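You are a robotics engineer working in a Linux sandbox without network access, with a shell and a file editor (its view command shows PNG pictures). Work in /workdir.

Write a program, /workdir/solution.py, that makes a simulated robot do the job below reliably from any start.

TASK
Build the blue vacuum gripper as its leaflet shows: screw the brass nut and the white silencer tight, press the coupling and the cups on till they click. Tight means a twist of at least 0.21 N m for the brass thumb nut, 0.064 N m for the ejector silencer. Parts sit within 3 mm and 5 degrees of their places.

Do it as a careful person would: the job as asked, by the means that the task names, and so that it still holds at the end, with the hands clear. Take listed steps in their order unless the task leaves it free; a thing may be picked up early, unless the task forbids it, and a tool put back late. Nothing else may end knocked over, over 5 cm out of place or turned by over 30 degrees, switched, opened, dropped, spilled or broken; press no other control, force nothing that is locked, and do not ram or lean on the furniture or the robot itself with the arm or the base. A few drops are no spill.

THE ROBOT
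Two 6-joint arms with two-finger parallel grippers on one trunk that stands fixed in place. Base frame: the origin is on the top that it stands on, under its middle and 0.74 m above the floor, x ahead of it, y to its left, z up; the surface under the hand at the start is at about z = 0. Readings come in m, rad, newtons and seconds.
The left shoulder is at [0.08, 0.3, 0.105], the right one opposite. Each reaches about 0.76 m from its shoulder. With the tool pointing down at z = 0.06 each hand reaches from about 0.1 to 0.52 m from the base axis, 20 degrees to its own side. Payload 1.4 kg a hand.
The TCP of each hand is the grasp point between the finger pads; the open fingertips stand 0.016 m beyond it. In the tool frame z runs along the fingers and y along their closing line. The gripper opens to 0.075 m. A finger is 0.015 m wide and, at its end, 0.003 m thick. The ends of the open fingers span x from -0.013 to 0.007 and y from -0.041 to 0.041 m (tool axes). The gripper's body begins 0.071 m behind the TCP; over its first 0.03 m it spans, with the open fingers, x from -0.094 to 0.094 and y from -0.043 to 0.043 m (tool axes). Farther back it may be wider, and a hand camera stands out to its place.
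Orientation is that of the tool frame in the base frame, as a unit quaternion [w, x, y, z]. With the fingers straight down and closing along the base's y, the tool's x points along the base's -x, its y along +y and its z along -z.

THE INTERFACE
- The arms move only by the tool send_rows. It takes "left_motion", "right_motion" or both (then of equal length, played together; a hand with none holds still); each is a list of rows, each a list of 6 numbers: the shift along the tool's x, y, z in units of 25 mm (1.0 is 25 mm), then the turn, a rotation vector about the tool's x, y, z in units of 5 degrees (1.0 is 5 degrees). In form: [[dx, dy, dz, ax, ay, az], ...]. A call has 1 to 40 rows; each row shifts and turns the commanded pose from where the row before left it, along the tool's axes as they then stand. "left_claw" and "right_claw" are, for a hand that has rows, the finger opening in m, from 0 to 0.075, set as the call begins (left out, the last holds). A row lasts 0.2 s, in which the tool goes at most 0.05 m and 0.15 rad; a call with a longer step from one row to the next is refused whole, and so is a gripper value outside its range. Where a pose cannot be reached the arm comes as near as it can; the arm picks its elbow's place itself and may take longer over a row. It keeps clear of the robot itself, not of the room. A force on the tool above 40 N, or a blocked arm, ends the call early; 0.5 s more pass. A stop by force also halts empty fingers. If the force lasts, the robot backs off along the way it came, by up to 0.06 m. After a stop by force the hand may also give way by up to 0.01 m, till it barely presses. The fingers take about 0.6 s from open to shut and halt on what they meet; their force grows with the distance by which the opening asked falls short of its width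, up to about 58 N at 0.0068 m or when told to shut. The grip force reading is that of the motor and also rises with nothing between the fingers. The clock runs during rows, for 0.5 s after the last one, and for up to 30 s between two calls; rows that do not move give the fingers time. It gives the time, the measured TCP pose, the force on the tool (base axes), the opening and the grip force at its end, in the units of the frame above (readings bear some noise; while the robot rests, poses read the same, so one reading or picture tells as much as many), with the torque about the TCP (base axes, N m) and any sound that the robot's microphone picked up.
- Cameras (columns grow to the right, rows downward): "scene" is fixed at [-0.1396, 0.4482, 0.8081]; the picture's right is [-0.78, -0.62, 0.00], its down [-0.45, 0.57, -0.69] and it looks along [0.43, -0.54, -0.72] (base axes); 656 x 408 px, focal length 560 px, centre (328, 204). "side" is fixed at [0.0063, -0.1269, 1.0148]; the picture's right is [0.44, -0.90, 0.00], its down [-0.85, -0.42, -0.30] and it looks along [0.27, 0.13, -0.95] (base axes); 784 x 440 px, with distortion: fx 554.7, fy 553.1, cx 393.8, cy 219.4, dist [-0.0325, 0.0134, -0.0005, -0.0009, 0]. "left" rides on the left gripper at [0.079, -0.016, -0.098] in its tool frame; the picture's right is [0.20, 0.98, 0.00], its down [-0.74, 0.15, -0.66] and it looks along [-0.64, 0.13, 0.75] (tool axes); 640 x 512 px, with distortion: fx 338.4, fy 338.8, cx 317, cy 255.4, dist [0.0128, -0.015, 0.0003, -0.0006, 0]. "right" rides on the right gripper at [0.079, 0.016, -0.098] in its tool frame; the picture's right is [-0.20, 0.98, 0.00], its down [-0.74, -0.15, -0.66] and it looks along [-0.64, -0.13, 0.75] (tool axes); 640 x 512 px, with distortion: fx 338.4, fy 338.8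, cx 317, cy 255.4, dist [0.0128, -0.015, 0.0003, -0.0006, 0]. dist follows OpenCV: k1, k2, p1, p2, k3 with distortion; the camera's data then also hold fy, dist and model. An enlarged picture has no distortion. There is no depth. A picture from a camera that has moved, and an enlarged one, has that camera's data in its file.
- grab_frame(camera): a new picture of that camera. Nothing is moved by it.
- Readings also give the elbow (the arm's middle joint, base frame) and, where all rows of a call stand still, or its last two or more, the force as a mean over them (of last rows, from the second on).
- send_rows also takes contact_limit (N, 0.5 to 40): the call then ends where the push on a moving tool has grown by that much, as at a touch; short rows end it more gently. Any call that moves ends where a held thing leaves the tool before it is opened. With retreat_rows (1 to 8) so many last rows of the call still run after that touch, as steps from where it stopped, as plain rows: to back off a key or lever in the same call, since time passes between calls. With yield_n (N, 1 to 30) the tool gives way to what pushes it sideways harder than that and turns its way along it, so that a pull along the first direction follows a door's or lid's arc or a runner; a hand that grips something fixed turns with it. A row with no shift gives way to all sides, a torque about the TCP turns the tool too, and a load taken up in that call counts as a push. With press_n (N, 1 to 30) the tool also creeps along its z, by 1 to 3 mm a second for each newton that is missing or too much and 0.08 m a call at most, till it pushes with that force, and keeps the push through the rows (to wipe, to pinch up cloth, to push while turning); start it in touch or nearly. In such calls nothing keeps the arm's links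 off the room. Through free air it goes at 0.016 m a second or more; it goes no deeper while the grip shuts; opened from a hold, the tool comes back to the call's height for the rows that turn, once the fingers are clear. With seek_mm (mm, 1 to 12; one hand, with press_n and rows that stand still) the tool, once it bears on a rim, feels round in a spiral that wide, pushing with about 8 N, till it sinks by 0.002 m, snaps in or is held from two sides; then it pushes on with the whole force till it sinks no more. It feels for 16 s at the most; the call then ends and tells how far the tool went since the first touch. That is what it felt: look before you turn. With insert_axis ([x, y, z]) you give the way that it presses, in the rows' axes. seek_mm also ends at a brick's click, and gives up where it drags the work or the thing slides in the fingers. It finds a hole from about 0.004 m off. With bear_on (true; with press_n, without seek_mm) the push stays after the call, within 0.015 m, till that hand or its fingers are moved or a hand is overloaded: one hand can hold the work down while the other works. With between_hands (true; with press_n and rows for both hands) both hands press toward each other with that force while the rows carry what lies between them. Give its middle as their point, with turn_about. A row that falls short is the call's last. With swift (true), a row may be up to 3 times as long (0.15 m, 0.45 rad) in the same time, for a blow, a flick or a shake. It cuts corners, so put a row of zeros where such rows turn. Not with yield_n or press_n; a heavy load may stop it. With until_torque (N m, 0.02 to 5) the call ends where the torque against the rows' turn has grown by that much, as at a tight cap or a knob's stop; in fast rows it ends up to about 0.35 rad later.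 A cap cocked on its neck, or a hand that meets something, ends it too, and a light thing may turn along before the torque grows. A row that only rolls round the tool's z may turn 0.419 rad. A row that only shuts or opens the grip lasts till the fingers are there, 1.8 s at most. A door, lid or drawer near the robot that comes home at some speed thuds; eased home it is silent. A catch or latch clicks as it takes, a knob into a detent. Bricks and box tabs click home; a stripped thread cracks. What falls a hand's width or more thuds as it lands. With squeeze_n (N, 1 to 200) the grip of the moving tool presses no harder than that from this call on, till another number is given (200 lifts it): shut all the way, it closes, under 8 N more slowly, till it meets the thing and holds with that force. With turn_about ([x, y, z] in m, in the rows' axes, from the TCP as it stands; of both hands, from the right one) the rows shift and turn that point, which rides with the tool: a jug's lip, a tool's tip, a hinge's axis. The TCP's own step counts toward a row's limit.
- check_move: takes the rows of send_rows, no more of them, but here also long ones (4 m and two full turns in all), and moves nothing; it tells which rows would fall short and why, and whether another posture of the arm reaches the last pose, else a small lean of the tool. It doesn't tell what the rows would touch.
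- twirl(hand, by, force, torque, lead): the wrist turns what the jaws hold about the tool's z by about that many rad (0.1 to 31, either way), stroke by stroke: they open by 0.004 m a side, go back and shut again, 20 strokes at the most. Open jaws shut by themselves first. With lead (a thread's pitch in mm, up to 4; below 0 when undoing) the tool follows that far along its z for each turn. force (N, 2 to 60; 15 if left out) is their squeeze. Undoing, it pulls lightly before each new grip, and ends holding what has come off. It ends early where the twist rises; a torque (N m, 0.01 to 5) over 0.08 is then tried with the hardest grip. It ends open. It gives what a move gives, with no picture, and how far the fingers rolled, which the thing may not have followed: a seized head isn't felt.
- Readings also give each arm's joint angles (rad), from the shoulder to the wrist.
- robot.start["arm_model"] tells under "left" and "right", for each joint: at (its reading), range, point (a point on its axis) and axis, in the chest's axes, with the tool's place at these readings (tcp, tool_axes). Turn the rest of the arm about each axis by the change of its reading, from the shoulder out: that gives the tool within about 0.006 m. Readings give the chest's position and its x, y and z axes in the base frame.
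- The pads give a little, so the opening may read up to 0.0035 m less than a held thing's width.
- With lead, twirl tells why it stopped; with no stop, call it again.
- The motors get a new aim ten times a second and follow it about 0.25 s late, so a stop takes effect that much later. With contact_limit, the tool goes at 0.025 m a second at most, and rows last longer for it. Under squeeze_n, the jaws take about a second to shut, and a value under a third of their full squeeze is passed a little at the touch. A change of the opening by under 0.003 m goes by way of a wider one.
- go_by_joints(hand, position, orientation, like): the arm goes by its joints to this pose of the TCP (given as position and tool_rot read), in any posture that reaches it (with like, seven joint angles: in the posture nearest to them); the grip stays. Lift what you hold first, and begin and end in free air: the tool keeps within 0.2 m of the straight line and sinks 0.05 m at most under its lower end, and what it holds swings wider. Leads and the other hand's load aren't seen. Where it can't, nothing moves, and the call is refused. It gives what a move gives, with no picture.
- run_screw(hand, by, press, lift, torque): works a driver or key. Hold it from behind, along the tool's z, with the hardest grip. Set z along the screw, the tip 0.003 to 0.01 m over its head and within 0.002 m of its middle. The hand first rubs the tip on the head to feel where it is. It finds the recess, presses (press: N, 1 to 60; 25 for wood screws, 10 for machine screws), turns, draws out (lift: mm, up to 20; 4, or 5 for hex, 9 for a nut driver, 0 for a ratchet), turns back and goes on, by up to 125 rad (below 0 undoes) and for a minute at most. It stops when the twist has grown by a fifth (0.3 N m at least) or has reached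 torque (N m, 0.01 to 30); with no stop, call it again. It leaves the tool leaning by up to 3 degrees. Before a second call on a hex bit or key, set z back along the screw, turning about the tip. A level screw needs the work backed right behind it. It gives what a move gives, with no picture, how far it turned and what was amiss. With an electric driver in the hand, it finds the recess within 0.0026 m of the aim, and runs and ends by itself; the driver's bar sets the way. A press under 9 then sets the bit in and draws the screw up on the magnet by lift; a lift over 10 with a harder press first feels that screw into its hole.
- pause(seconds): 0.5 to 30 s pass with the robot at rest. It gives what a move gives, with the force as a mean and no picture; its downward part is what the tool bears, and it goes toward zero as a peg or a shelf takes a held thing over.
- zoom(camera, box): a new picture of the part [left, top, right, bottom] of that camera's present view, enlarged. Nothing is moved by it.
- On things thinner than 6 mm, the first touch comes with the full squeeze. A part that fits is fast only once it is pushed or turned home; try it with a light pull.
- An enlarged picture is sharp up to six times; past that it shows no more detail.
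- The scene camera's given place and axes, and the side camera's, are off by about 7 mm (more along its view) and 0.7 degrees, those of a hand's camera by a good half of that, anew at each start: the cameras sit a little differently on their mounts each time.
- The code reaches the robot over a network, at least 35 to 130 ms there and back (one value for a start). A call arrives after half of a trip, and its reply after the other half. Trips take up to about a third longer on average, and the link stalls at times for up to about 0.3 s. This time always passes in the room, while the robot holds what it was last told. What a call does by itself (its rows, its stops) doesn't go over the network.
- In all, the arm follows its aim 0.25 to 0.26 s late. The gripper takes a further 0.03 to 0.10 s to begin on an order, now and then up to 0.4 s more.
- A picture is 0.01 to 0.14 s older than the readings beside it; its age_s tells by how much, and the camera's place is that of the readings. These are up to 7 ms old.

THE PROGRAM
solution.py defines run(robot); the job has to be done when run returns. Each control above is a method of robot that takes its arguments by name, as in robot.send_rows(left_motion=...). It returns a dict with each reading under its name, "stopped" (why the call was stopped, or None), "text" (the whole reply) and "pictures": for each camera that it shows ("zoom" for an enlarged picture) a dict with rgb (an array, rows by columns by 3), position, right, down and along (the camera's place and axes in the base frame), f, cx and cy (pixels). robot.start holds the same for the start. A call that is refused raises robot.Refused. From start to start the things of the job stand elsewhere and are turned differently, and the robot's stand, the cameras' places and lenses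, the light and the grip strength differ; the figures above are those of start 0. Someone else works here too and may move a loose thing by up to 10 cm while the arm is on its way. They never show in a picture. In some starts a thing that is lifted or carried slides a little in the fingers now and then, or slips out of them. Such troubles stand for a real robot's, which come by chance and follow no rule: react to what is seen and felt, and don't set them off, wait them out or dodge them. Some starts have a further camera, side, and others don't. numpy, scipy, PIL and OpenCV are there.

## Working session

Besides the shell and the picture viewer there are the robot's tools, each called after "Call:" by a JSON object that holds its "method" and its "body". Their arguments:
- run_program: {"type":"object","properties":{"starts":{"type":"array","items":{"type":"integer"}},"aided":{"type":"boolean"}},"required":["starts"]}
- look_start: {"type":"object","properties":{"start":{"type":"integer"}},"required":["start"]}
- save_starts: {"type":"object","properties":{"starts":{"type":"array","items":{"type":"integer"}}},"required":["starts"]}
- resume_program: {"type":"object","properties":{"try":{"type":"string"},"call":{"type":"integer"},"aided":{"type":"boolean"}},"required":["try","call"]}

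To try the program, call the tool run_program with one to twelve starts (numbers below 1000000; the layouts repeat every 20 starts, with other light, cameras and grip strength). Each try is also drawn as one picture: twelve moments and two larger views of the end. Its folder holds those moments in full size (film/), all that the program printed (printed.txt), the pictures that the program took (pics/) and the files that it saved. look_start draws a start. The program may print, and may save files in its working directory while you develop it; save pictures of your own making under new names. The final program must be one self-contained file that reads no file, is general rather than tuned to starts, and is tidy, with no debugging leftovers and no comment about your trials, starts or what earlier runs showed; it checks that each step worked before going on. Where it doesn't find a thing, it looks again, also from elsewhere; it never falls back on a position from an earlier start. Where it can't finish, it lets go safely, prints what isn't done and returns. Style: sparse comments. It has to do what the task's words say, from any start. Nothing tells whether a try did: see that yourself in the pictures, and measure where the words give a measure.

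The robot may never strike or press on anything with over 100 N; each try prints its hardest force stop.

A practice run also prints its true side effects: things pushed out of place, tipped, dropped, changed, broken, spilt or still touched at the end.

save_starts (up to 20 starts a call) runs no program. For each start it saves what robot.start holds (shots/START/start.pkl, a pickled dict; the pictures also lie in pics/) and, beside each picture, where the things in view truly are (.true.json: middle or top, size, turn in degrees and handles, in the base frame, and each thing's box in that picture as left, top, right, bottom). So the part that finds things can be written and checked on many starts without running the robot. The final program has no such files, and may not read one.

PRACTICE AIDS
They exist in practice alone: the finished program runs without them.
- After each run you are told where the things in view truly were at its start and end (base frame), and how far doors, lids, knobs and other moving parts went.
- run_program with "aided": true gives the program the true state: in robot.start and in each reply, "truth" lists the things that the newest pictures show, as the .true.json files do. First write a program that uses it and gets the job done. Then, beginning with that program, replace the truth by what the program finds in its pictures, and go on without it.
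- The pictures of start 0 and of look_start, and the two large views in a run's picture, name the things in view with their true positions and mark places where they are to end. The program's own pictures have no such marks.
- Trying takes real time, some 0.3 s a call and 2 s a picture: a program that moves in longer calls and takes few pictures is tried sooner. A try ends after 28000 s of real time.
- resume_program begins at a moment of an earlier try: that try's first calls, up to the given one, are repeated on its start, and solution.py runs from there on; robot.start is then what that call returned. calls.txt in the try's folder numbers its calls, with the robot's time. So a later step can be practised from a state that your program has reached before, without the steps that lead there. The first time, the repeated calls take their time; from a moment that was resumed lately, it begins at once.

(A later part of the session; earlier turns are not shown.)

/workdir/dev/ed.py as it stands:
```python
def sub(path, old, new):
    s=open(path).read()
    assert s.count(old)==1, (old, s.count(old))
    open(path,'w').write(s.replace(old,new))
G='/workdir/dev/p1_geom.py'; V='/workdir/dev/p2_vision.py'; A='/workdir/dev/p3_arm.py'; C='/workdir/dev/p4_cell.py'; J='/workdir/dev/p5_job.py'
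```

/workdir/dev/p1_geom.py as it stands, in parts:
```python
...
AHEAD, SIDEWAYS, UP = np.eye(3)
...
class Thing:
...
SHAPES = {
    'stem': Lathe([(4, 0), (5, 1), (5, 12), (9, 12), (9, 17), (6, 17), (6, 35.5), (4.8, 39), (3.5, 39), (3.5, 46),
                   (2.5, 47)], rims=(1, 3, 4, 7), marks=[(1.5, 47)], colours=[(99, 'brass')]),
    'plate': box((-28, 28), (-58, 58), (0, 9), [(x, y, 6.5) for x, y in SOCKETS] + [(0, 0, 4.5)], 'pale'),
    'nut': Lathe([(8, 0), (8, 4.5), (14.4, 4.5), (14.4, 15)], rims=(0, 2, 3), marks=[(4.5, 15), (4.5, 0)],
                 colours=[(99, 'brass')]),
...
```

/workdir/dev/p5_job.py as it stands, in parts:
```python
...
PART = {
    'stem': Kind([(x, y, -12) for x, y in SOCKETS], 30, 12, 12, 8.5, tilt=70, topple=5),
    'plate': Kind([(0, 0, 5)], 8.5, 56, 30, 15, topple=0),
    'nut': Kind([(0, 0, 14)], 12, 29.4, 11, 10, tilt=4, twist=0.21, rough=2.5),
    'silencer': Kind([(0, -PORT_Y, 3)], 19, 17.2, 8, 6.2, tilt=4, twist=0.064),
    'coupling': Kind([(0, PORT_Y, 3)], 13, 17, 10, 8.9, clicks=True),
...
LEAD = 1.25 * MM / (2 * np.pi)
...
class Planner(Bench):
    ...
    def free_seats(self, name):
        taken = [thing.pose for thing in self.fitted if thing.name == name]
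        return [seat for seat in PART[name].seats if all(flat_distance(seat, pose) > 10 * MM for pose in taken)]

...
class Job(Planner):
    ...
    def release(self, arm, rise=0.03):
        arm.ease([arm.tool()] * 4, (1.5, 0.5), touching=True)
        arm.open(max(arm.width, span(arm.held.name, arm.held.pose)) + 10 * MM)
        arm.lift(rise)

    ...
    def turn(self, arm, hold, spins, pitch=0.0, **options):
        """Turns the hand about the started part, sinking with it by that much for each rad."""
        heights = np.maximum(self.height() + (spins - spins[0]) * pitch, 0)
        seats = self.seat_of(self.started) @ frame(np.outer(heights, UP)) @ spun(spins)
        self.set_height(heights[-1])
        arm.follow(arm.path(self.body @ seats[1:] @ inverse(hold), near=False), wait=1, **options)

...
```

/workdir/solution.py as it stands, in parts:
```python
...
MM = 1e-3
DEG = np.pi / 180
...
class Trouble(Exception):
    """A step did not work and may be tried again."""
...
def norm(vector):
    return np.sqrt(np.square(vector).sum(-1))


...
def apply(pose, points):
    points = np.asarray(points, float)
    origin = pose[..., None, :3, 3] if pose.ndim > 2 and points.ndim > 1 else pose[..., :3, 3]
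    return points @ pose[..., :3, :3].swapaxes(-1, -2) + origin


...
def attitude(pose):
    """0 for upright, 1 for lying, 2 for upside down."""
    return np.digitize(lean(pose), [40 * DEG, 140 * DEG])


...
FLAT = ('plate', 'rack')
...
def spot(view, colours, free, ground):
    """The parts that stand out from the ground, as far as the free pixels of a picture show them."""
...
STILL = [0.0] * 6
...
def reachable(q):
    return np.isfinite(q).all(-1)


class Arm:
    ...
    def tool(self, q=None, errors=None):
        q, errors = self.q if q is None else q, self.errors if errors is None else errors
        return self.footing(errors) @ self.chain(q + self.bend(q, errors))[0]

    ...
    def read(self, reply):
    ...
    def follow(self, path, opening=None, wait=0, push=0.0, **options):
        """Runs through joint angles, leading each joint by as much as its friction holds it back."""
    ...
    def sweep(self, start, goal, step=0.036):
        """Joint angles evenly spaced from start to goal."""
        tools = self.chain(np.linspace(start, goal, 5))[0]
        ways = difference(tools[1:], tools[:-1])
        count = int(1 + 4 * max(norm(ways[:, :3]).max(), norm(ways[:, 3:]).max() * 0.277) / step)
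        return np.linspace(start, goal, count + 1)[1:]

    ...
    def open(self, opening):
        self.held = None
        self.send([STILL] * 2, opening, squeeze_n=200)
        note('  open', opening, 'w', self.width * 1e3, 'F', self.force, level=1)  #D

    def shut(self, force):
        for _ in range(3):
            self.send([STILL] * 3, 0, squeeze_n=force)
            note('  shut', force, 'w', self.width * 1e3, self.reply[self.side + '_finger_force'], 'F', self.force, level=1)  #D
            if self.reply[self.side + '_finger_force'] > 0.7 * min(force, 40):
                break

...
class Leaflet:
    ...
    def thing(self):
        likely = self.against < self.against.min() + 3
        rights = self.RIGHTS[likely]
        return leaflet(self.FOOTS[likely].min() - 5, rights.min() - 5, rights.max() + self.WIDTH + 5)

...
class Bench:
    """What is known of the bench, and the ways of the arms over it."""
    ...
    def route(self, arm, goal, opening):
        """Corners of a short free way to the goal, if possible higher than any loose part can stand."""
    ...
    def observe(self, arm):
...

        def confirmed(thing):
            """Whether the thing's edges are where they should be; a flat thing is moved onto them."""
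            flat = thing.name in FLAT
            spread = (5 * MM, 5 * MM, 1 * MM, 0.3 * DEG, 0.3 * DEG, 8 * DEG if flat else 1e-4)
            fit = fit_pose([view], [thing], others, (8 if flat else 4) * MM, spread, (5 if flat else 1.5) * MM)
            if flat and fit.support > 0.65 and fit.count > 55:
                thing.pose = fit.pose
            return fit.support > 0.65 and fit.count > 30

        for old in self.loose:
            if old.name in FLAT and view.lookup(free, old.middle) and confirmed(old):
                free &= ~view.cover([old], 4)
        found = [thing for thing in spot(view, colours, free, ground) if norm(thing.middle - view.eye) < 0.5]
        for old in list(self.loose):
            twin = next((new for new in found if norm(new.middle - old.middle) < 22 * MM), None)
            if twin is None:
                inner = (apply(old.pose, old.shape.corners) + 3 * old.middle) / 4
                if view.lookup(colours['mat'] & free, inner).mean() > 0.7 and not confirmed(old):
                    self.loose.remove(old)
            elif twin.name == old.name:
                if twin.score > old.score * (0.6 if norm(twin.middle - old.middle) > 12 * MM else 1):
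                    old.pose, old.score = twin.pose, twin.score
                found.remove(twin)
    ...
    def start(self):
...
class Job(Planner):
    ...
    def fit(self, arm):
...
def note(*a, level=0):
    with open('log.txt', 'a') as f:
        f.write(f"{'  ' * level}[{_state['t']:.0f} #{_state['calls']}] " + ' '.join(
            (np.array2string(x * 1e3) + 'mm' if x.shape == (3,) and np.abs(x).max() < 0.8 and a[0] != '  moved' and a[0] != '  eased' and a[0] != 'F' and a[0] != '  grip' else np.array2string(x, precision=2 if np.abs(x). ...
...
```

View /tmp/v.png

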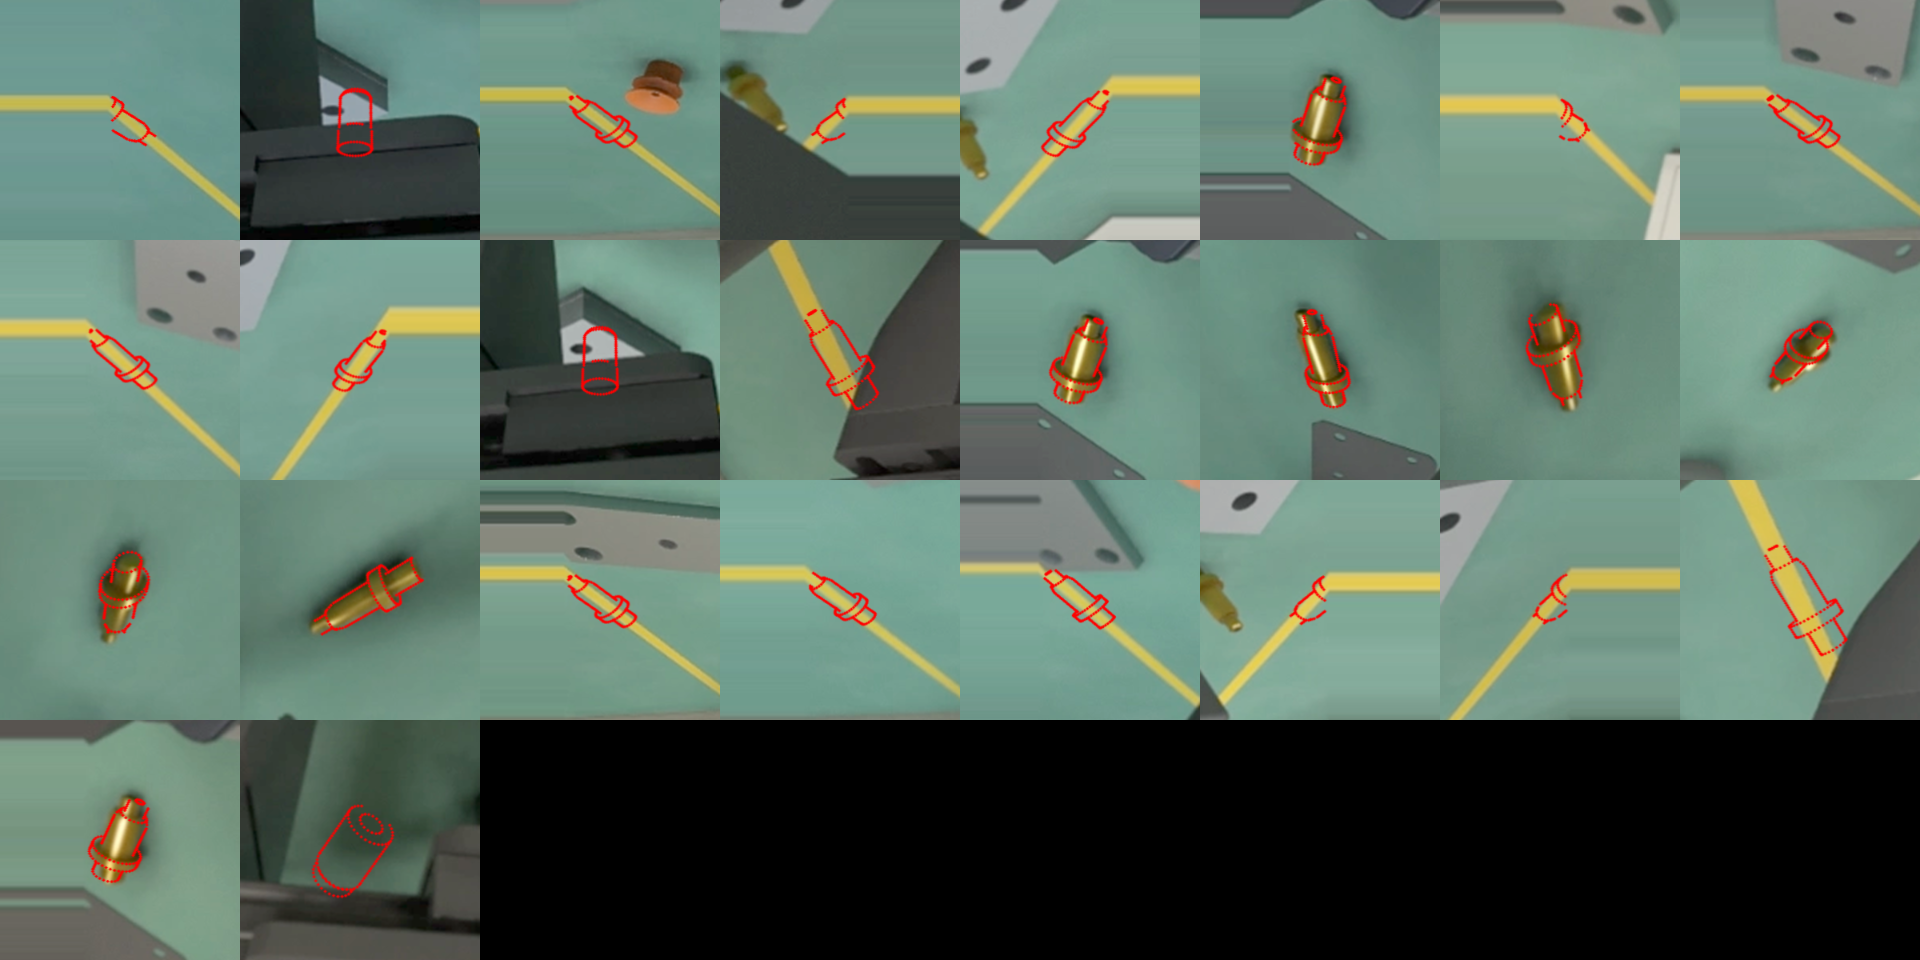

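```bash
cd /workdir && python - <<'E'
exec(open('/workdir/dev/ed.py').read())
sub(C,'''        def confirmed(thing):
            """Whether the thing's edges are where they should be; a flat thing is moved onto them."""
            flat = thing.name in FLAT
            spread = (5 * MM, 5 * MM, 1 * MM, 0.3 * DEG, 0.3 * DEG, 8 * DEG if flat else 1e-4)
''','''        def confirmed(thing, support=0.65, count=30):
            """Whether the thing's edges are where they should be; a flat thing is moved onto them."""
            flat = thing.name in FLAT
            spread = (5 * MM, 5 * MM, 1 * MM, 0.3 * DEG, 0.3 * DEG, 8 * DEG if flat or attitude(thing.pose) == 1 else 1e-4)
''')
sub(C,"            return fit.support > 0.65 and fit.count > 30\n","            return fit.support > support and fit.count > count\n")
sub(C,'''        found = [thing for thing in spot(view, colours, free, ground) if norm(thing.middle - view.eye) < 0.5]
''','''        found = [thing for thing in spot(view, colours, free, ground)
                 if norm(thing.middle - view.eye) < 0.5 and (not attitude(thing.pose) or confirmed(thing, 0.25, 36))]
''')
E
cat dev/build.py dev/x1.py; cat > dev/x4.py <<'E'


_go = Bench.go
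_drop = dict(rng=None, done=set())
def go(self, arm, goal, opening=None):
    if _drop['rng'] is None: _drop['rng'] = np.random.default_rng(int(abs(arm.robot.start['right_position'][0]) * 1e5 + abs(arm.robot.start['left_position'][1]) * 1e7))
    rng = _drop['rng']
    if arm.held is None or arm.held.name in _drop['done'] or not reachable(goal):
        return _go(self, arm, goal, opening)
    _drop['done'].add(arm.held.name)
    way = self.route(arm, goal, arm.width)
    path = np.concatenate([arm.sweep(a, b, 0.02) for a, b in zip([arm.q] + way, way)])
    path = path[:1 + int(rng.uniform(0, 0.85) * len(path))]
    arm.follow(path)
    note('DROP', arm.held.name, apply(arm.tool(), arm.held.middle), 'body', self.body[:3, 3])
    arm.robot.send_rows(**{arm.side + '_motion': [STILL] * 3, arm.side + '_claw': min(arm.width + 0.005, 0.075)})
    arm.shut(28)
    raise Trouble('the held thing left the tool')
Bench.go = go
E
sed -i 's/x3/x3/' dev/build.py; python dev/build.py x4; tail -c 4200 solution.py | head -5
```

```text
import sys,re,glob,base64,zlib
args=sys.argv[1:]
parts=['p1_geom','p2_vision','p3_arm','p4_cell','p5_job']
s=''.join(open(f'/workdir/dev/{p}.py').read() for p in parts+[a for a in args if a!='final' and ':' not in a])
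if 'final' in args: s=''.join(l for l in s.splitlines(True) if not l.rstrip().endswith('#D'))
else: s+=open('/workdir/dev/debug.py').read()
for a in args:
    if ':' in a:
        run,n=a.split(':'); f=glob.glob(f'/workdir/runs/{run}/ck_{n}_*.pkl')[0]
        s+=f'_RESUME = ({n}, {base64.b85encode(zlib.compress(open(f,"rb").read()))!r})\n'
compile(s,'solution.py','exec')
open('/workdir/solution.py','w').write(s); print(len(s.splitlines()),'lines',len(s))


_screw = Job.screw
def screw(self, arm):
    _screw(self, arm)
    kind = PART[self.started.name]; hold = kind.hold
    spins = -np.arange(25) * 8 * DEG
    here = np.argmin(norm(difference(self.body @ self.seat_of(self.started) @ spun(spins) @ inverse(hold), arm.tool())[:, 3:]))
    short = spins[max(here - 4, 0):][:5]
    def report(tag):
        note(tag, 'M', arm.moment * 1e3, 'F', arm.force * 10, 'e', (arm.aim - arm.motor) * 1e3, 'w', arm.width * 1e3, arm.reply[arm.side + '_finger_force'], arm.heard)
    for squeeze in (6, 10, 15, 22, 30, 42, 58, 58):
        try:
            arm.open(kind.opening)
            self.turn(arm, hold, short[::-1], 0); report('back')
            self.turn(arm, hold, short, 0); report('free')
            self.turn(arm, hold, short[::-1], 0)
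            arm.shut(squeeze)
            report(f'shut {squeeze}')
            self.turn(arm, hold, short, 0, touching=True)
            report(f'RAMP {squeeze}')
            arm.send([STILL] * 3)
            report(f'rest {squeeze}')
        except Trouble as t: note('RAMP trouble', t)
        if 'crack' in arm.heard: break
    arm.held = self.started.at(hold)
Job.screw = screw
2065 lines 105068
lf.route(arm, goal, arm.width)
    path = np.concatenate([arm.sweep(a, b, 0.02) for a, b in zip([arm.q] + way, way)])
    path = path[:1 + int(rng.uniform(0, 0.85) * len(path))]
    arm.follow(path)
    note('DROP', arm.held.name, apply(arm.tool(), arm.held.middle), 'body', self.body[:3, 3])
```

```bash
cd /workdir && cat >> dev/x4.py <<'E'
_complete = Job.complete
def complete(self, name):
    try: _complete(self, name)
    except Trouble as t:
        note('GAVE UP', name, t); self.started, self.setbacks = None, 0
        self.fitted += [Thing(name, SHAPES[name], s) for s in self.free_seats(name)]
Job.complete = complete
_finish = Job.finish
def finish(self, arm):
    if not PART[self.started.name].twist: return _finish(self, arm)
    self.turn(arm, arm.held.pose, -np.arange(15) * 8 * DEG, LEAD, push=2.0, touching=True)
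    self.release(arm); self.fitted.append(self.started); self.started, self.setbacks, self.barred = None, 0, []
Job.finish = finish
E
python dev/build.py x4
```

```text
2078 lines 105691
```

Call:
{"method": "run_program", "body": {"starts": [0,1,4,6,7,9]}}

```text
start 0: the program ran to its end; ended at 1717 s after 754 calls; force stops 0; side effects: none; picture: runs/027_start0/film.png
truly, at the start (base frame, m): cup stem middle [0.329, 0.22, 0.024], turned -32.0 degrees; cup stem middle [0.233, 0.092, 0.024], turned 35.0 degrees; cup stem middle [0.248, 0.187, 0.024], turned -68.0 degrees; cup stem middle [0.238, 0.01, 0.024], turned 177.0 degrees; clamp plate middle [0.411, -0.278, 0.005], turned -31.0 degrees; brass thumb nut middle [0.128, 0.021, 0.008], turned 23.0 degrees; ejector silencer middle [0.252, -0.095, 0.015], turned -82.0 degrees; hose coupling middle [0.294, -0.238, 0.012], turned 178.0 degrees; suction cup middle [0.437, -0.023, 0.012], turned 27.0 degrees; suction cup middle [0.463, -0.087, 0.012], turned 170.0 degrees; suction cup middle [0.154, -0.104, 0.012], turned 117.0 degrees; suction cup middle [0.466, -0.143, 0.012], turned -65.0 degrees; blue pump head middle [0.36, 0.32, 0.013], turned -90.0 degrees; inlet filter middle [0.465, 0.33, 0.02], turned -90.0 degrees; valve plate middle [0.36, 0.408, 0.005], turned -90.0 degrees; pump diaphragm middle [0.468, 0.405, 0.007], turned -90.0 degrees
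truly, at the end (base frame, m): cup stem middle [0.323, -0.1, 0.056], turned -4.0 degrees; cup stem middle [0.323, -0.01, 0.056], turned 146.0 degrees; cup stem middle [0.357, -0.01, 0.056], turned 22.0 degrees; cup stem middle [0.357, -0.1, 0.056], turned -66.0 degrees; clamp plate middle [0.34, -0.055, 0.054], turned 91.0 degrees; brass thumb nut middle [0.34, -0.055, 0.073], turned -21.0 degrees; ejector silencer middle [0.34, -0.141, 0.065], turned -178.0 degrees; hose coupling middle [0.346, -0.026, 0.066], turned -161.0 degrees; suction cup middle [0.357, -0.01, 0.083], turned -87.0 degrees; suction cup middle [0.323, -0.1, 0.083], turned 80.0 degrees; suction cup middle [0.323, -0.01, 0.083], turned 11.0 degrees; suction cup middle [0.357, -0.1, 0.083], turned -170.0 degrees; green lens middle [0.17, -0.455, 0.028], turned -90.0 degrees; red bulb middle [0.08, -0.455, 0.014], turned -90.0 degrees; terminal housing middle [0.11, -0.545, 0.026], turned -90.0 degrees; black thumb nut middle [0.235, 0.408, 0.008], turned -90.0 degrees
The gripper is built.

start 1: the program ran to its end; ended at 2208 s after 960 calls; force stops 0; side effects: none; picture: runs/027_start1/film.png
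truly, at the start (base frame, m): cup stem middle [0.205, -0.112, 0.024], turned 174.0 degrees; cup stem middle [0.436, -0.037, 0.024], turned -81.0 degrees; cup stem middle [0.208, -0.061, 0.024], turned 56.0 degrees; cup stem middle [0.257, -0.055, 0.024], turned 90.0 degrees; clamp plate middle [0.379, -0.27, 0.005], turned 1.0 degrees; brass thumb nut middle [0.339, -0.192, 0.008], turned -87.0 degrees; ejector silencer middle [0.127, 0.049, 0.015], turned 127.0 degrees; hose coupling middle [0.449, 0.016, 0.012], turned -44.0 degrees; suction cup middle [0.199, 0.045, 0.012], turned -56.0 degrees; suction cup middle [0.315, 0.243, 0.012], turned 94.0 degrees; suction cup middle [0.346, -0.342, 0.012], turned -74.0 degrees; suction cup middle [0.307, 0.076, 0.012], turned -100.0 degrees; blue pump head middle [0.36, 0.32, 0.013], turned -90.0 degrees; inlet filter middle [0.465, 0.33, 0.02], turned -90.0 degrees; valve plate middle [0.36, 0.408, 0.005], turned -90.0 degrees; pump diaphragm middle [0.468, 0.405, 0.007], turned -90.0 degrees
truly, at the end (base frame, m): cup stem middle [0.326, -0.101, 0.056], turned -171.0 degrees; cup stem middle [0.326, -0.011, 0.056], turned 38.0 degrees; cup stem middle [0.36, -0.101, 0.056], turned 40.0 degrees; cup stem middle [0.36, -0.012, 0.056], turned -147.0 degrees; clamp plate middle [0.343, -0.057, 0.054], turned 90.0 degrees; brass thumb nut middle [0.343, -0.056, 0.073], turned -27.0 degrees; ejector silencer middle [0.342, -0.142, 0.065], turned 116.0 degrees; hose coupling middle [0.343, 0.03, 0.059], turned 2.0 degrees; suction cup middle [0.326, -0.101, 0.083], turned 169.0 degrees; suction cup middle [0.36, -0.012, 0.083], turned -112.0 degrees; suction cup middle [0.36, -0.101, 0.083], turned -89.0 degrees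; suction cup middle [0.326, -0.011, 0.083], turned -146.0 degrees; green lens middle [0.17, -0.455, 0.028], turned -90.0 degrees; red bulb middle [0.08, -0.455, 0.014], turned -90.0 degrees; black thumb nut middle [0.235, 0.408, 0.008], turned -90.0 degrees; black thumb nut middle [0.235, 0.465, 0.008], turned -90.0 degrees
The gripper is built.

start 4: the program ran to its end; ended at 788 s after 448 calls; force stops 0; side effects: none; picture: runs/027_start4/film.png
truly, at the start (base frame, m): cup stem middle [0.463, 0.123, 0.024], turned 160.0 degrees; cup stem middle [0.27, 0.088, 0.024], turned 68.0 degrees; cup stem middle [0.18, -0.216, 0.024], turned -136.0 degrees; cup stem middle [0.48, -0.063, 0.024], turned -135.0 degrees; clamp plate middle [0.332, -0.426, 0.005], turned -45.0 degrees; brass thumb nut middle [0.16, -0.133, 0.008], turned 108.0 degrees; ejector silencer middle [0.312, -0.022, 0.015], turned 55.0 degrees; hose coupling middle [0.441, -0.038, 0.012], turned 92.0 degrees; suction cup middle [0.222, -0.154, 0.012], turned -169.0 degrees; suction cup middle [0.437, -0.305, 0.012], turned -57.0 degrees; suction cup middle [0.454, -0.21, 0.012], turned -137.0 degrees; suction cup middle [0.186, -0.025, 0.012], turned -95.0 degrees; valve plate middle [0.36, 0.308, 0.005], turned -90.0 degrees; inlet filter middle [0.465, 0.23, 0.02], turned -90.0 degrees; pump diaphragm middle [0.468, 0.305, 0.007], turned -90.0 degrees; blue pump head middle [0.36, 0.22, 0.013], turned -90.0 degrees
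truly, at the end (base frame, m): cup stem middle [0.323, -0.2, 0.056], turned 115.0 degrees; cup stem middle [0.357, -0.11, 0.056], turned -67.0 degrees; cup stem middle [0.323, -0.11, 0.056], turned -136.0 degrees; cup stem middle [0.357, -0.2, 0.056], turned -179.0 degrees; clamp plate middle [0.34, -0.155, 0.054], turned 90.0 degrees; brass thumb nut middle [0.34, -0.155, 0.073], turned 108.0 degrees; ejector silencer middle [0.34, -0.241, 0.065], turned -25.0 degrees; hose coupling middle [0.34, -0.069, 0.059], turned -58.0 degrees; suction cup middle [0.357, -0.11, 0.083], turned -38.0 degrees; suction cup middle [0.323, -0.2, 0.083], turned 18.0 degrees; suction cup middle [0.323, -0.11, 0.083], turned 133.0 degrees; suction cup middle [0.357, -0.2, 0.083], turned 176.0 degrees; link pipe middle [0.235, 0.475, 0.013], turned -90.0 degrees; green lens middle [0.17, -0.555, 0.028], turned -90.0 degrees; black thumb nut middle [0.235, 0.365, 0.008], turned -90.0 degrees; black thumb nut middle [0.235, 0.308, 0.008], turned -90.0 degrees
The gripper is built.

start 6: the program ran to its end; ended at 1390 s after 636 calls; force stops 0; side effects: none; picture: runs/027_start6/film.png
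truly, at the start (base frame, m): cup stem middle [0.18, -0.017, 0.024], turned -132.0 degrees; cup stem middle [0.209, 0.11, 0.024], turned 84.0 degrees; cup stem middle [0.292, 0.16, 0.024], turned -66.0 degrees; cup stem middle [0.182, -0.09, 0.024], turned -40.0 degrees; clamp plate middle [0.236, -0.344, 0.005], turned 150.0 degrees; brass thumb nut middle [0.078, -0.167, 0.008], turned 103.0 degrees; ejector silencer middle [0.201, -0.205, 0.015], turned 33.0 degrees; hose coupling middle [0.41, -0.096, 0.012], turned 16.0 degrees; suction cup middle [0.407, 0.05, 0.012], turned -54.0 degrees; suction cup middle [0.192, -0.142, 0.012], turned 161.0 degrees; suction cup middle [0.123, -0.044, 0.012], turned -127.0 degrees; suction cup middle [0.386, -0.336, 0.012], turned -172.0 degrees; inlet filter middle [0.415, 0.28, 0.02], turned -90.0 degrees; pump diaphragm middle [0.418, 0.355, 0.007], turned -90.0 degrees; blue pump head middle [0.31, 0.27, 0.013], turned -90.0 degrees; valve plate middle [0.31, 0.358, 0.005], turned -90.0 degrees
truly, at the end (base frame, m): cup stem middle [0.273, -0.15, 0.056], turned -146.0 degrees; cup stem middle [0.273, -0.06, 0.056], turned -21.0 degrees; cup stem middle [0.307, -0.06, 0.056], turned -6.0 degrees; cup stem middle [0.306, -0.15, 0.056], turned -102.0 degrees; clamp plate middle [0.339, -0.123, 0.026], turned -90.0 degrees; brass thumb nut middle [0.29, -0.105, 0.073], turned 88.0 degrees; ejector silencer middle [0.29, -0.191, 0.065], turned -172.0 degrees; hose coupling middle [0.29, -0.019, 0.059], turned 101.0 degrees; suction cup middle [0.273, -0.06, 0.083], turned 37.0 degrees; suction cup middle [0.273, -0.15, 0.083], turned -74.0 degrees; suction cup middle [0.306, -0.15, 0.083], turned 159.0 degrees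; suction cup middle [0.307, -0.06, 0.083], turned -109.0 degrees; green lens middle [0.12, -0.505, 0.028], turned -90.0 degrees; black thumb nut middle [0.185, 0.358, 0.008], turned -90.0 degrees; link pipe middle [0.185, 0.525, 0.013], turned -90.0 degrees; pump drive middle [0.29, 0.525, 0.05], turned -90.0 degrees
The gripper is built.

start 7: the program ran to its end; ended at 1738 s after 704 calls; force stops 0; side effects: none; picture: runs/027_start7/film.png
truly, at the start (base frame, m): cup stem middle [0.379, -0.074, 0.024], turned 148.0 degrees; cup stem middle [0.203, -0.317, 0.024], turned 23.0 degrees; cup stem middle [0.193, -0.059, 0.024], turned 158.0 degrees; cup stem middle [0.158, -0.213, 0.024], turned 168.0 degrees; clamp plate middle [0.365, -0.329, 0.005], turned -30.0 degrees; brass thumb nut middle [0.246, 0.018, 0.008], turned 108.0 degrees; ejector silencer middle [0.273, -0.349, 0.015], turned 31.0 degrees; hose coupling middle [0.197, -0.182, 0.012], turned -33.0 degrees; suction cup middle [0.205, -0.122, 0.012], turned 88.0 degrees; suction cup middle [0.113, -0.1, 0.012], turned 44.0 degrees; suction cup middle [0.045, -0.116, 0.012], turned 134.0 degrees; suction cup middle [0.303, -0.467, 0.012], turned 100.0 degrees; pump diaphragm middle [0.418, 0.305, 0.007], turned -90.0 degrees; inlet filter middle [0.415, 0.23, 0.02], turned -90.0 degrees; valve plate middle [0.31, 0.308, 0.005], turned -90.0 degrees; blue pump head middle [0.31, 0.22, 0.013], turned -90.0 degrees
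truly, at the end (base frame, m): cup stem middle [0.273, -0.2, 0.056], turned 133.0 degrees; cup stem middle [0.307, -0.11, 0.056], turned 114.0 degrees; cup stem middle [0.273, -0.11, 0.056], turned 144.0 degrees; cup stem middle [0.307, -0.2, 0.056], turned -169.0 degrees; clamp plate middle [0.37, -0.227, 0.009], turned 66.0 degrees; brass thumb nut middle [0.29, -0.155, 0.073], turned 137.0 degrees; ejector silencer middle [0.29, -0.241, 0.065], turned 44.0 degrees; hose coupling middle [0.29, -0.069, 0.066], turned -62.0 degrees; suction cup middle [0.27, -0.177, 0.056], turned -2.0 degrees; suction cup middle [0.307, -0.2, 0.083], turned -47.0 degrees; suction cup middle [0.273, -0.11, 0.083], turned 120.0 degrees; suction cup middle [0.307, -0.11, 0.083], turned 116.0 degrees; link pipe middle [0.185, 0.475, 0.013], turned -90.0 degrees; black thumb nut middle [0.185, 0.365, 0.008], turned -90.0 degrees; pump drive middle [0.29, 0.475, 0.05], turned -90.0 degrees; green lens middle [0.12, -0.555, 0.028], turned -90.0 degrees
The gripper is built.

start 9: the program ran to its end; ended at 1629 s after 797 calls; force stops 0; side effects: none; picture: runs/027_start9/film.png
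truly, at the start (base frame, m): cup stem middle [0.207, 0.027, 0.024], turned 155.0 degrees; cup stem middle [0.439, 0.061, 0.024], turned 12.0 degrees; cup stem middle [0.439, 0.251, 0.024], turned -22.0 degrees; cup stem middle [0.361, -0.189, 0.024], turned -59.0 degrees; clamp plate middle [0.358, -0.368, 0.005], turned 74.0 degrees; brass thumb nut middle [0.388, 0.234, 0.008], turned 158.0 degrees; ejector silencer middle [0.475, 0.146, 0.015], turned 124.0 degrees; hose coupling middle [0.166, -0.127, 0.012], turned -92.0 degrees; suction cup middle [0.479, -0.067, 0.012], turned -149.0 degrees; suction cup middle [0.309, -0.227, 0.012], turned -110.0 degrees; suction cup middle [0.238, -0.169, 0.012], turned -58.0 degrees; suction cup middle [0.45, -0.166, 0.012], turned -140.0 degrees; blue pump head middle [0.36, 0.32, 0.013], turned -90.0 degrees; inlet filter middle [0.465, 0.33, 0.02], turned -90.0 degrees; valve plate middle [0.36, 0.408, 0.005], turned -90.0 degrees; pump diaphragm middle [0.468, 0.405, 0.007], turned -90.0 degrees
truly, at the end (base frame, m): cup stem middle [0.357, -0.1, 0.056], turned 65.0 degrees; cup stem middle [0.357, -0.01, 0.056], turned 41.0 degrees; cup stem middle [0.439, 0.251, 0.024], turned -22.0 degrees; cup stem middle [0.369, -0.179, 0.008], turned 24.0 degrees; clamp plate middle [0.34, -0.056, 0.052], turned 90.0 degrees; brass thumb nut middle [0.34, -0.055, 0.065], turned 51.0 degrees; ejector silencer middle [0.34, -0.141, 0.065], turned -72.0 degrees; hose coupling middle [0.34, 0.031, 0.059], turned 74.0 degrees; suction cup middle [0.25, -0.148, 0.012], turned -46.0 degrees; suction cup middle [0.309, -0.227, 0.012], turned -110.0 degrees; suction cup middle [0.322, -0.102, 0.067], turned -138.0 degrees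; suction cup middle [0.489, -0.24, 0.012], turned 65.0 degrees; green lens middle [0.17, -0.455, 0.028], turned -90.0 degrees; red bulb middle [0.08, -0.455, 0.014], turned -90.0 degrees; black thumb nut middle [0.235, 0.465, 0.008], turned -90.0 degrees; terminal housing middle [0.11, -0.545, 0.026], turned -90.0 degrees
While clearing up: no free way for the right arm.
While clearing up: no free way for the right arm.
The gripper is built.
```

```bash
cd /workdir; ls; ls runs | tail -20; wc -l dev/*.py
```

```text
dev
pics
runs
shots
solution.py
start0
tmp
023_start33
023_start40
023_start41
023_start45
023_start52
023_start63
024_start12
025_start3
026_start34
026_start35
026_start36
026_start39
026_start72
026_start83
027_start0
027_start1
027_start4
027_start6
027_start7
027_start9
    12 dev/build.py
    19 dev/cam0.py
     8 dev/dbg.py
    66 dev/debug.py
    24 dev/e1.py
    29 dev/e2.py
    15 dev/e3.py
    45 dev/e4.py
     5 dev/ed.py
    43 dev/fit0.py
    50 dev/kin0.py
   316 dev/p1_geom.py
   323 dev/p2_vision.py
   360 dev/p3_arm.py
   322 dev/p4_cell.py
   659 dev/p5_job.py
    12 dev/pick.py
    12 dev/sheet.py
    27 dev/x1.py
    32 dev/x2.py
    44 dev/x3.py
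    32 dev/x4.py
  2455 total
```

```bash
cd /workdir; for s in 0 1 4 6 7 9; do echo "=== $s"; grep -v '^  ' runs/027_start$s/log.txt | grep -E 'TROUBLE|DROP|GAVE' | cut -c1-200; done
```

```text
=== 0
[81 #39] DROP stem [322.7 -54.9 109.7]mm body [340.  -56.3  44.3]mm
[87 #43] TROUBLE the held thing left the tool
[419 #183] TROUBLE the stem was not found
[467 #199] TROUBLE the fingers missed the stem
[506 #214] TROUBLE the right arm was stopped: stopped in row 1 (right hand): the held thing left the tool; the commanded pose is now the measured one
[626 #272] DROP plate [ 406.6 -247.9   69.8]mm body [340.  -56.3  44.3]mm
[633 #276] TROUBLE the held thing left the tool
[707 #320] DROP nut [129.   23.4  68.2]mm body [340.  -56.3  44.3]mm
[713 #324] TROUBLE the held thing left the tool
[767 #357] DROP silencer [254.1 -90.5  67.6]mm body [340.  -56.3  44.3]mm
[772 #361] TROUBLE the held thing left the tool
[836 #399] DROP coupling [337.5 -42.2 106.1]mm body [340.  -56.3  44.3]mm
[842 #403] TROUBLE the held thing left the tool
[973 #447] TROUBLE the coupling was not found
[1089 #489] TROUBLE the coupling was not found
[1201 #530] TROUBLE the coupling was not found
[1201 #530] GAVE UP coupling the coupling was not found
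[1221 #541] DROP cup [397.9 -37.8 108.4]mm body [340.  -56.3  44.3]mm
[1225 #543] TROUBLE the held thing left the tool
[1361 #619] TROUBLE the cup is not where it was seen
[1392 #628] TROUBLE the cup is not where it was seen
[1446 #645] TROUBLE the cup is not where it was seen
[1477 #654] TROUBLE the cup is not where it was seen
[1522 #668] TROUBLE the cup is not where it was seen
[1574 #684] TROUBLE the cup needs another grip
[1637 #711] TROUBLE the cup needs another grip
=== 1
[80 #41] DROP stem [346.9 -91.   93.3]mm body [341.6 -54.8  44.2]mm
[86 #45] TROUBLE the held thing left the tool
[291 #118] TROUBLE the stem is not where it was seen
[604 #271] DROP plate [ 380.8 -202.7   80.8]mm body [341.6 -54.8  44.2]mm
[611 #275] TROUBLE the held thing left the tool
[674 #312] DROP nut [ 338.8 -194.7   50.8]mm body [341.6 -54.8  44.2]mm
[678 #314] TROUBLE the held thing left the tool
[748 #350] DROP silencer [132.7  54.3  45.9]mm body [341.6 -54.8  44.2]mm
[751 #352] TROUBLE the held thing left the tool
[779 #359] TROUBLE the silencer is not where it was seen
[857 #397] DROP coupling [426.5  12.8  99. ]mm body [341.6 -54.8  44.2]mm
[862 #401] TROUBLE the held thing left the tool
[937 #436] TROUBLE the fingers missed the coupling
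[1157 #534] DROP cup [328.8 -12.5 108.4]mm body [341.6 -54.8  44.2]mm
[1163 #538] TROUBLE the held thing left the tool
[1530 #687] TROUBLE the cup would not go into its place
[1640 #737] TROUBLE the cup would not go into its place
[1747 #785] TROUBLE the cup would not go into its place
[1754 #788] TROUBLE the right arm cannot reach the place
[1864 #838] TROUBLE the cup would not go into its place
[1871 #841] TROUBLE the right arm cannot reach the place
[1928 #872] TROUBLE the cup was not found
[2059 #914] TROUBLE the cup was not found
[2201 #959] TROUBLE the cup was not found
[2201 #959] GAVE UP cup the cup was not found
=== 4
[98 #44] DROP stem [ 325.1 -131.8   85.8]mm body [ 338.2 -156.5   44.3]mm
[101 #46] TROUBLE the held thing left the tool
[279 #149] DROP plate [ 355.1 -342.8   82.6]mm body [ 338.2 -156.5   44.3]mm
[287 #153] TROUBLE the held thing left the tool
[345 #190] DROP nut [ 160.6 -136.7   41.6]mm body [ 338.2 -156.5   44.3]mm
[349 #192] TROUBLE the held thing left the tool
[409 #227] DROP silencer [310.7 -25.4  50.5]mm body [ 338.2 -156.5   44.3]mm
[415 #231] TROUBLE the held thing left the tool
[497 #269] DROP coupling [352.2 -68.7  72. ]mm body [ 338.2 -156.5   44.3]mm
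[501 #271] TROUBLE the held thing left the tool
[566 #313] DROP cup [ 219.5 -159.9   77.9]mm body [ 338.2 -156.5   44.3]mm
[569 #315] TROUBLE the held thing left the tool
[579 #322] TROUBLE the cup needs another grip
=== 6
[92 #44] DROP stem [ 206.3 -102.1   71.1]mm body [ 288.9 -106.8   44.6]mm
[98 #48] TROUBLE the held thing left the tool
[255 #127] TROUBLE the fingers missed the stem
[302 #142] TROUBLE the fingers missed the stem
[396 #176] TROUBLE no free way for the right arm
[476 #216] DROP plate [ 300.1 -150.3  105.5]mm body [ 288.9 -106.8   44.6]mm
[481 #218] TROUBLE the held thing left the tool
[493 #225] TROUBLE the plate is not where it was seen
[526 #240] TROUBLE the plate is not where it was seen
[588 #263] TROUBLE the plate is not where it was seen
[697 #298] TROUBLE the plate is not where it was seen
[722 #309] TROUBLE the plate is not where it was seen
[788 #336] TROUBLE the plate is not where it was seen
[910 #375] TROUBLE the plate was not found
[910 #375] GAVE UP plate the plate was not found
[931 #385] DROP nut [  51.6 -118.8   72.3]mm body [ 288.9 -106.8   44.6]mm
[935 #387] TROUBLE the held thing left the tool
[999 #424] DROP silencer [ 253.1 -196.4   79. ]mm body [ 288.9 -106.8   44.6]mm
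[1004 #428] TROUBLE the held thing left the tool
[1068 #449] TROUBLE the silencer needs another grip
[1129 #481] DROP coupling [366.6 -63.3  80.2]mm body [ 288.9 -106.8   44.6]mm
[1132 #483] TROUBLE the held thing left the tool
[1197 #522] DROP cup [ 234.3 -143.2  101.8]mm body [ 288.9 -106.8   44.6]mm
[1200 #524] TROUBLE the held thing left the tool
[1213 #532] TROUBLE the cup needs another grip
[1363 #621] TROUBLE the cup is not home
=== 7
[78 #39] DROP stem [380.7 -71.1  51.9]mm body [ 290.4 -155.    44.5]mm
[83 #43] TROUBLE the held thing left the tool
[231 #141] DROP plate [ 324.6 -218.   105.3]mm body [ 290.4 -155.    44.5]mm
[238 #145] TROUBLE the held thing left the tool
[242 #148] TROUBLE no hand can take the plate
[250 #150] TROUBLE no hand can take the plate
[257 #152] TROUBLE no hand can take the plate
[263 #154] TROUBLE no hand can take the plate
[271 #156] TROUBLE no hand can take the plate
[276 #158] TROUBLE no hand can take the plate
[280 #160] TROUBLE no hand can take the plate
[286 #162] TROUBLE no hand can take the plate
[286 #162] GAVE UP plate no hand can take the plate
[304 #172] TROUBLE the right arm was stopped: stopped in row 8 (right hand): the held thing left the tool; the commanded pose is now the measured one
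[364 #192] TROUBLE no hand can take the nut
[492 #231] TROUBLE the nut was not found
[569 #257] TROUBLE the fingers missed the nut
[652 #295] DROP silencer [ 278.7 -324.2   85.2]mm body [ 290.4 -155.    44.5]mm
[657 #299] TROUBLE the held thing left the tool
[714 #333] DROP coupling [288.5 -70.2  96.9]mm body [ 290.4 -155.    44.5]mm
[719 #337] TROUBLE the held thing left the tool
[829 #375] TROUBLE the coupling was not found
[935 #414] TROUBLE the coupling was not found
[1068 #456] TROUBLE the coupling was not found
[1068 #456] GAVE UP coupling the coupling was not found
[1095 #467] DROP cup [ 270.5 -177.5  108.2]mm body [ 290.4 -155.    44.5]mm
[1101 #471] TROUBLE the held thing left the tool
[1476 #622] TROUBLE the cup was not found
[1587 #660] TROUBLE the cup was not found
[1732 #703] TROUBLE the cup was not found
[1732 #703] GAVE UP cup the cup was not found
=== 9
[105 #47] DROP stem [ 359.7 -147.1   93.1]mm body [341.2 -57.   44.3]mm
[110 #51] TROUBLE the held thing left the tool
[261 #110] TROUBLE the stem is not where it was seen
[344 #141] TROUBLE the stem is not where it was seen
[358 #148] TROUBLE the stem is not where it was seen
[439 #186] TROUBLE the stem is not where it was seen
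[485 #203] TROUBLE the stem is not where it was seen
[490 #207] TROUBLE the stem is not where it was seen
[541 #225] TROUBLE the stem is not where it was seen
[556 #233] TROUBLE the stem is not where it was seen
[561 #236] TROUBLE the stem is not where it was seen
[571 #241] TROUBLE the stem is not where it was seen
[588 #249] TROUBLE the stem is not where it was seen
[604 #257] TROUBLE the stem is not where it was seen
[604 #257] GAVE UP stem the stem is not where it was seen
[626 #268] DROP plate [ 370.1 -102.4  118.6]mm body [341.2 -57.   44.3]mm
[634 #272] TROUBLE the held thing left the tool
[700 #308] DROP nut [376.3 174.4  69.5]mm body [341.2 -57.   44.3]mm
[704 #310] TROUBLE the held thing left the tool
[820 #365] DROP silencer [367.3  17.3 107.7]mm body [341.2 -57.   44.3]mm
[824 #367] TROUBLE the held thing left the tool
[997 #449] DROP coupling [197.8 -79.   93.1]mm body [341.2 -57.   44.3]mm
[1001 #451] TROUBLE the held thing left the tool
[1075 #491] DROP cup [ 346.5 -101.3  114.8]mm body [341.2 -57.   44.3]mm
[1078 #493] TROUBLE the held thing left the tool
[1091 #502] TROUBLE the cup is not where it was seen
[1128 #517] TROUBLE the cup is not where it was seen
[1296 #590] TROUBLE the cup would not go into its place
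[1356 #627] TROUBLE the cup would not go into its place
[1425 #670] TROUBLE the cup would not go into its place
[1493 #712] TROUBLE the cup would not go into its place
[1550 #748] TROUBLE the cup would not go into its place
[1618 #792] TROUBLE the cup would not go into its place
[1618 #792] GAVE UP cup the cup would not go into its place
```

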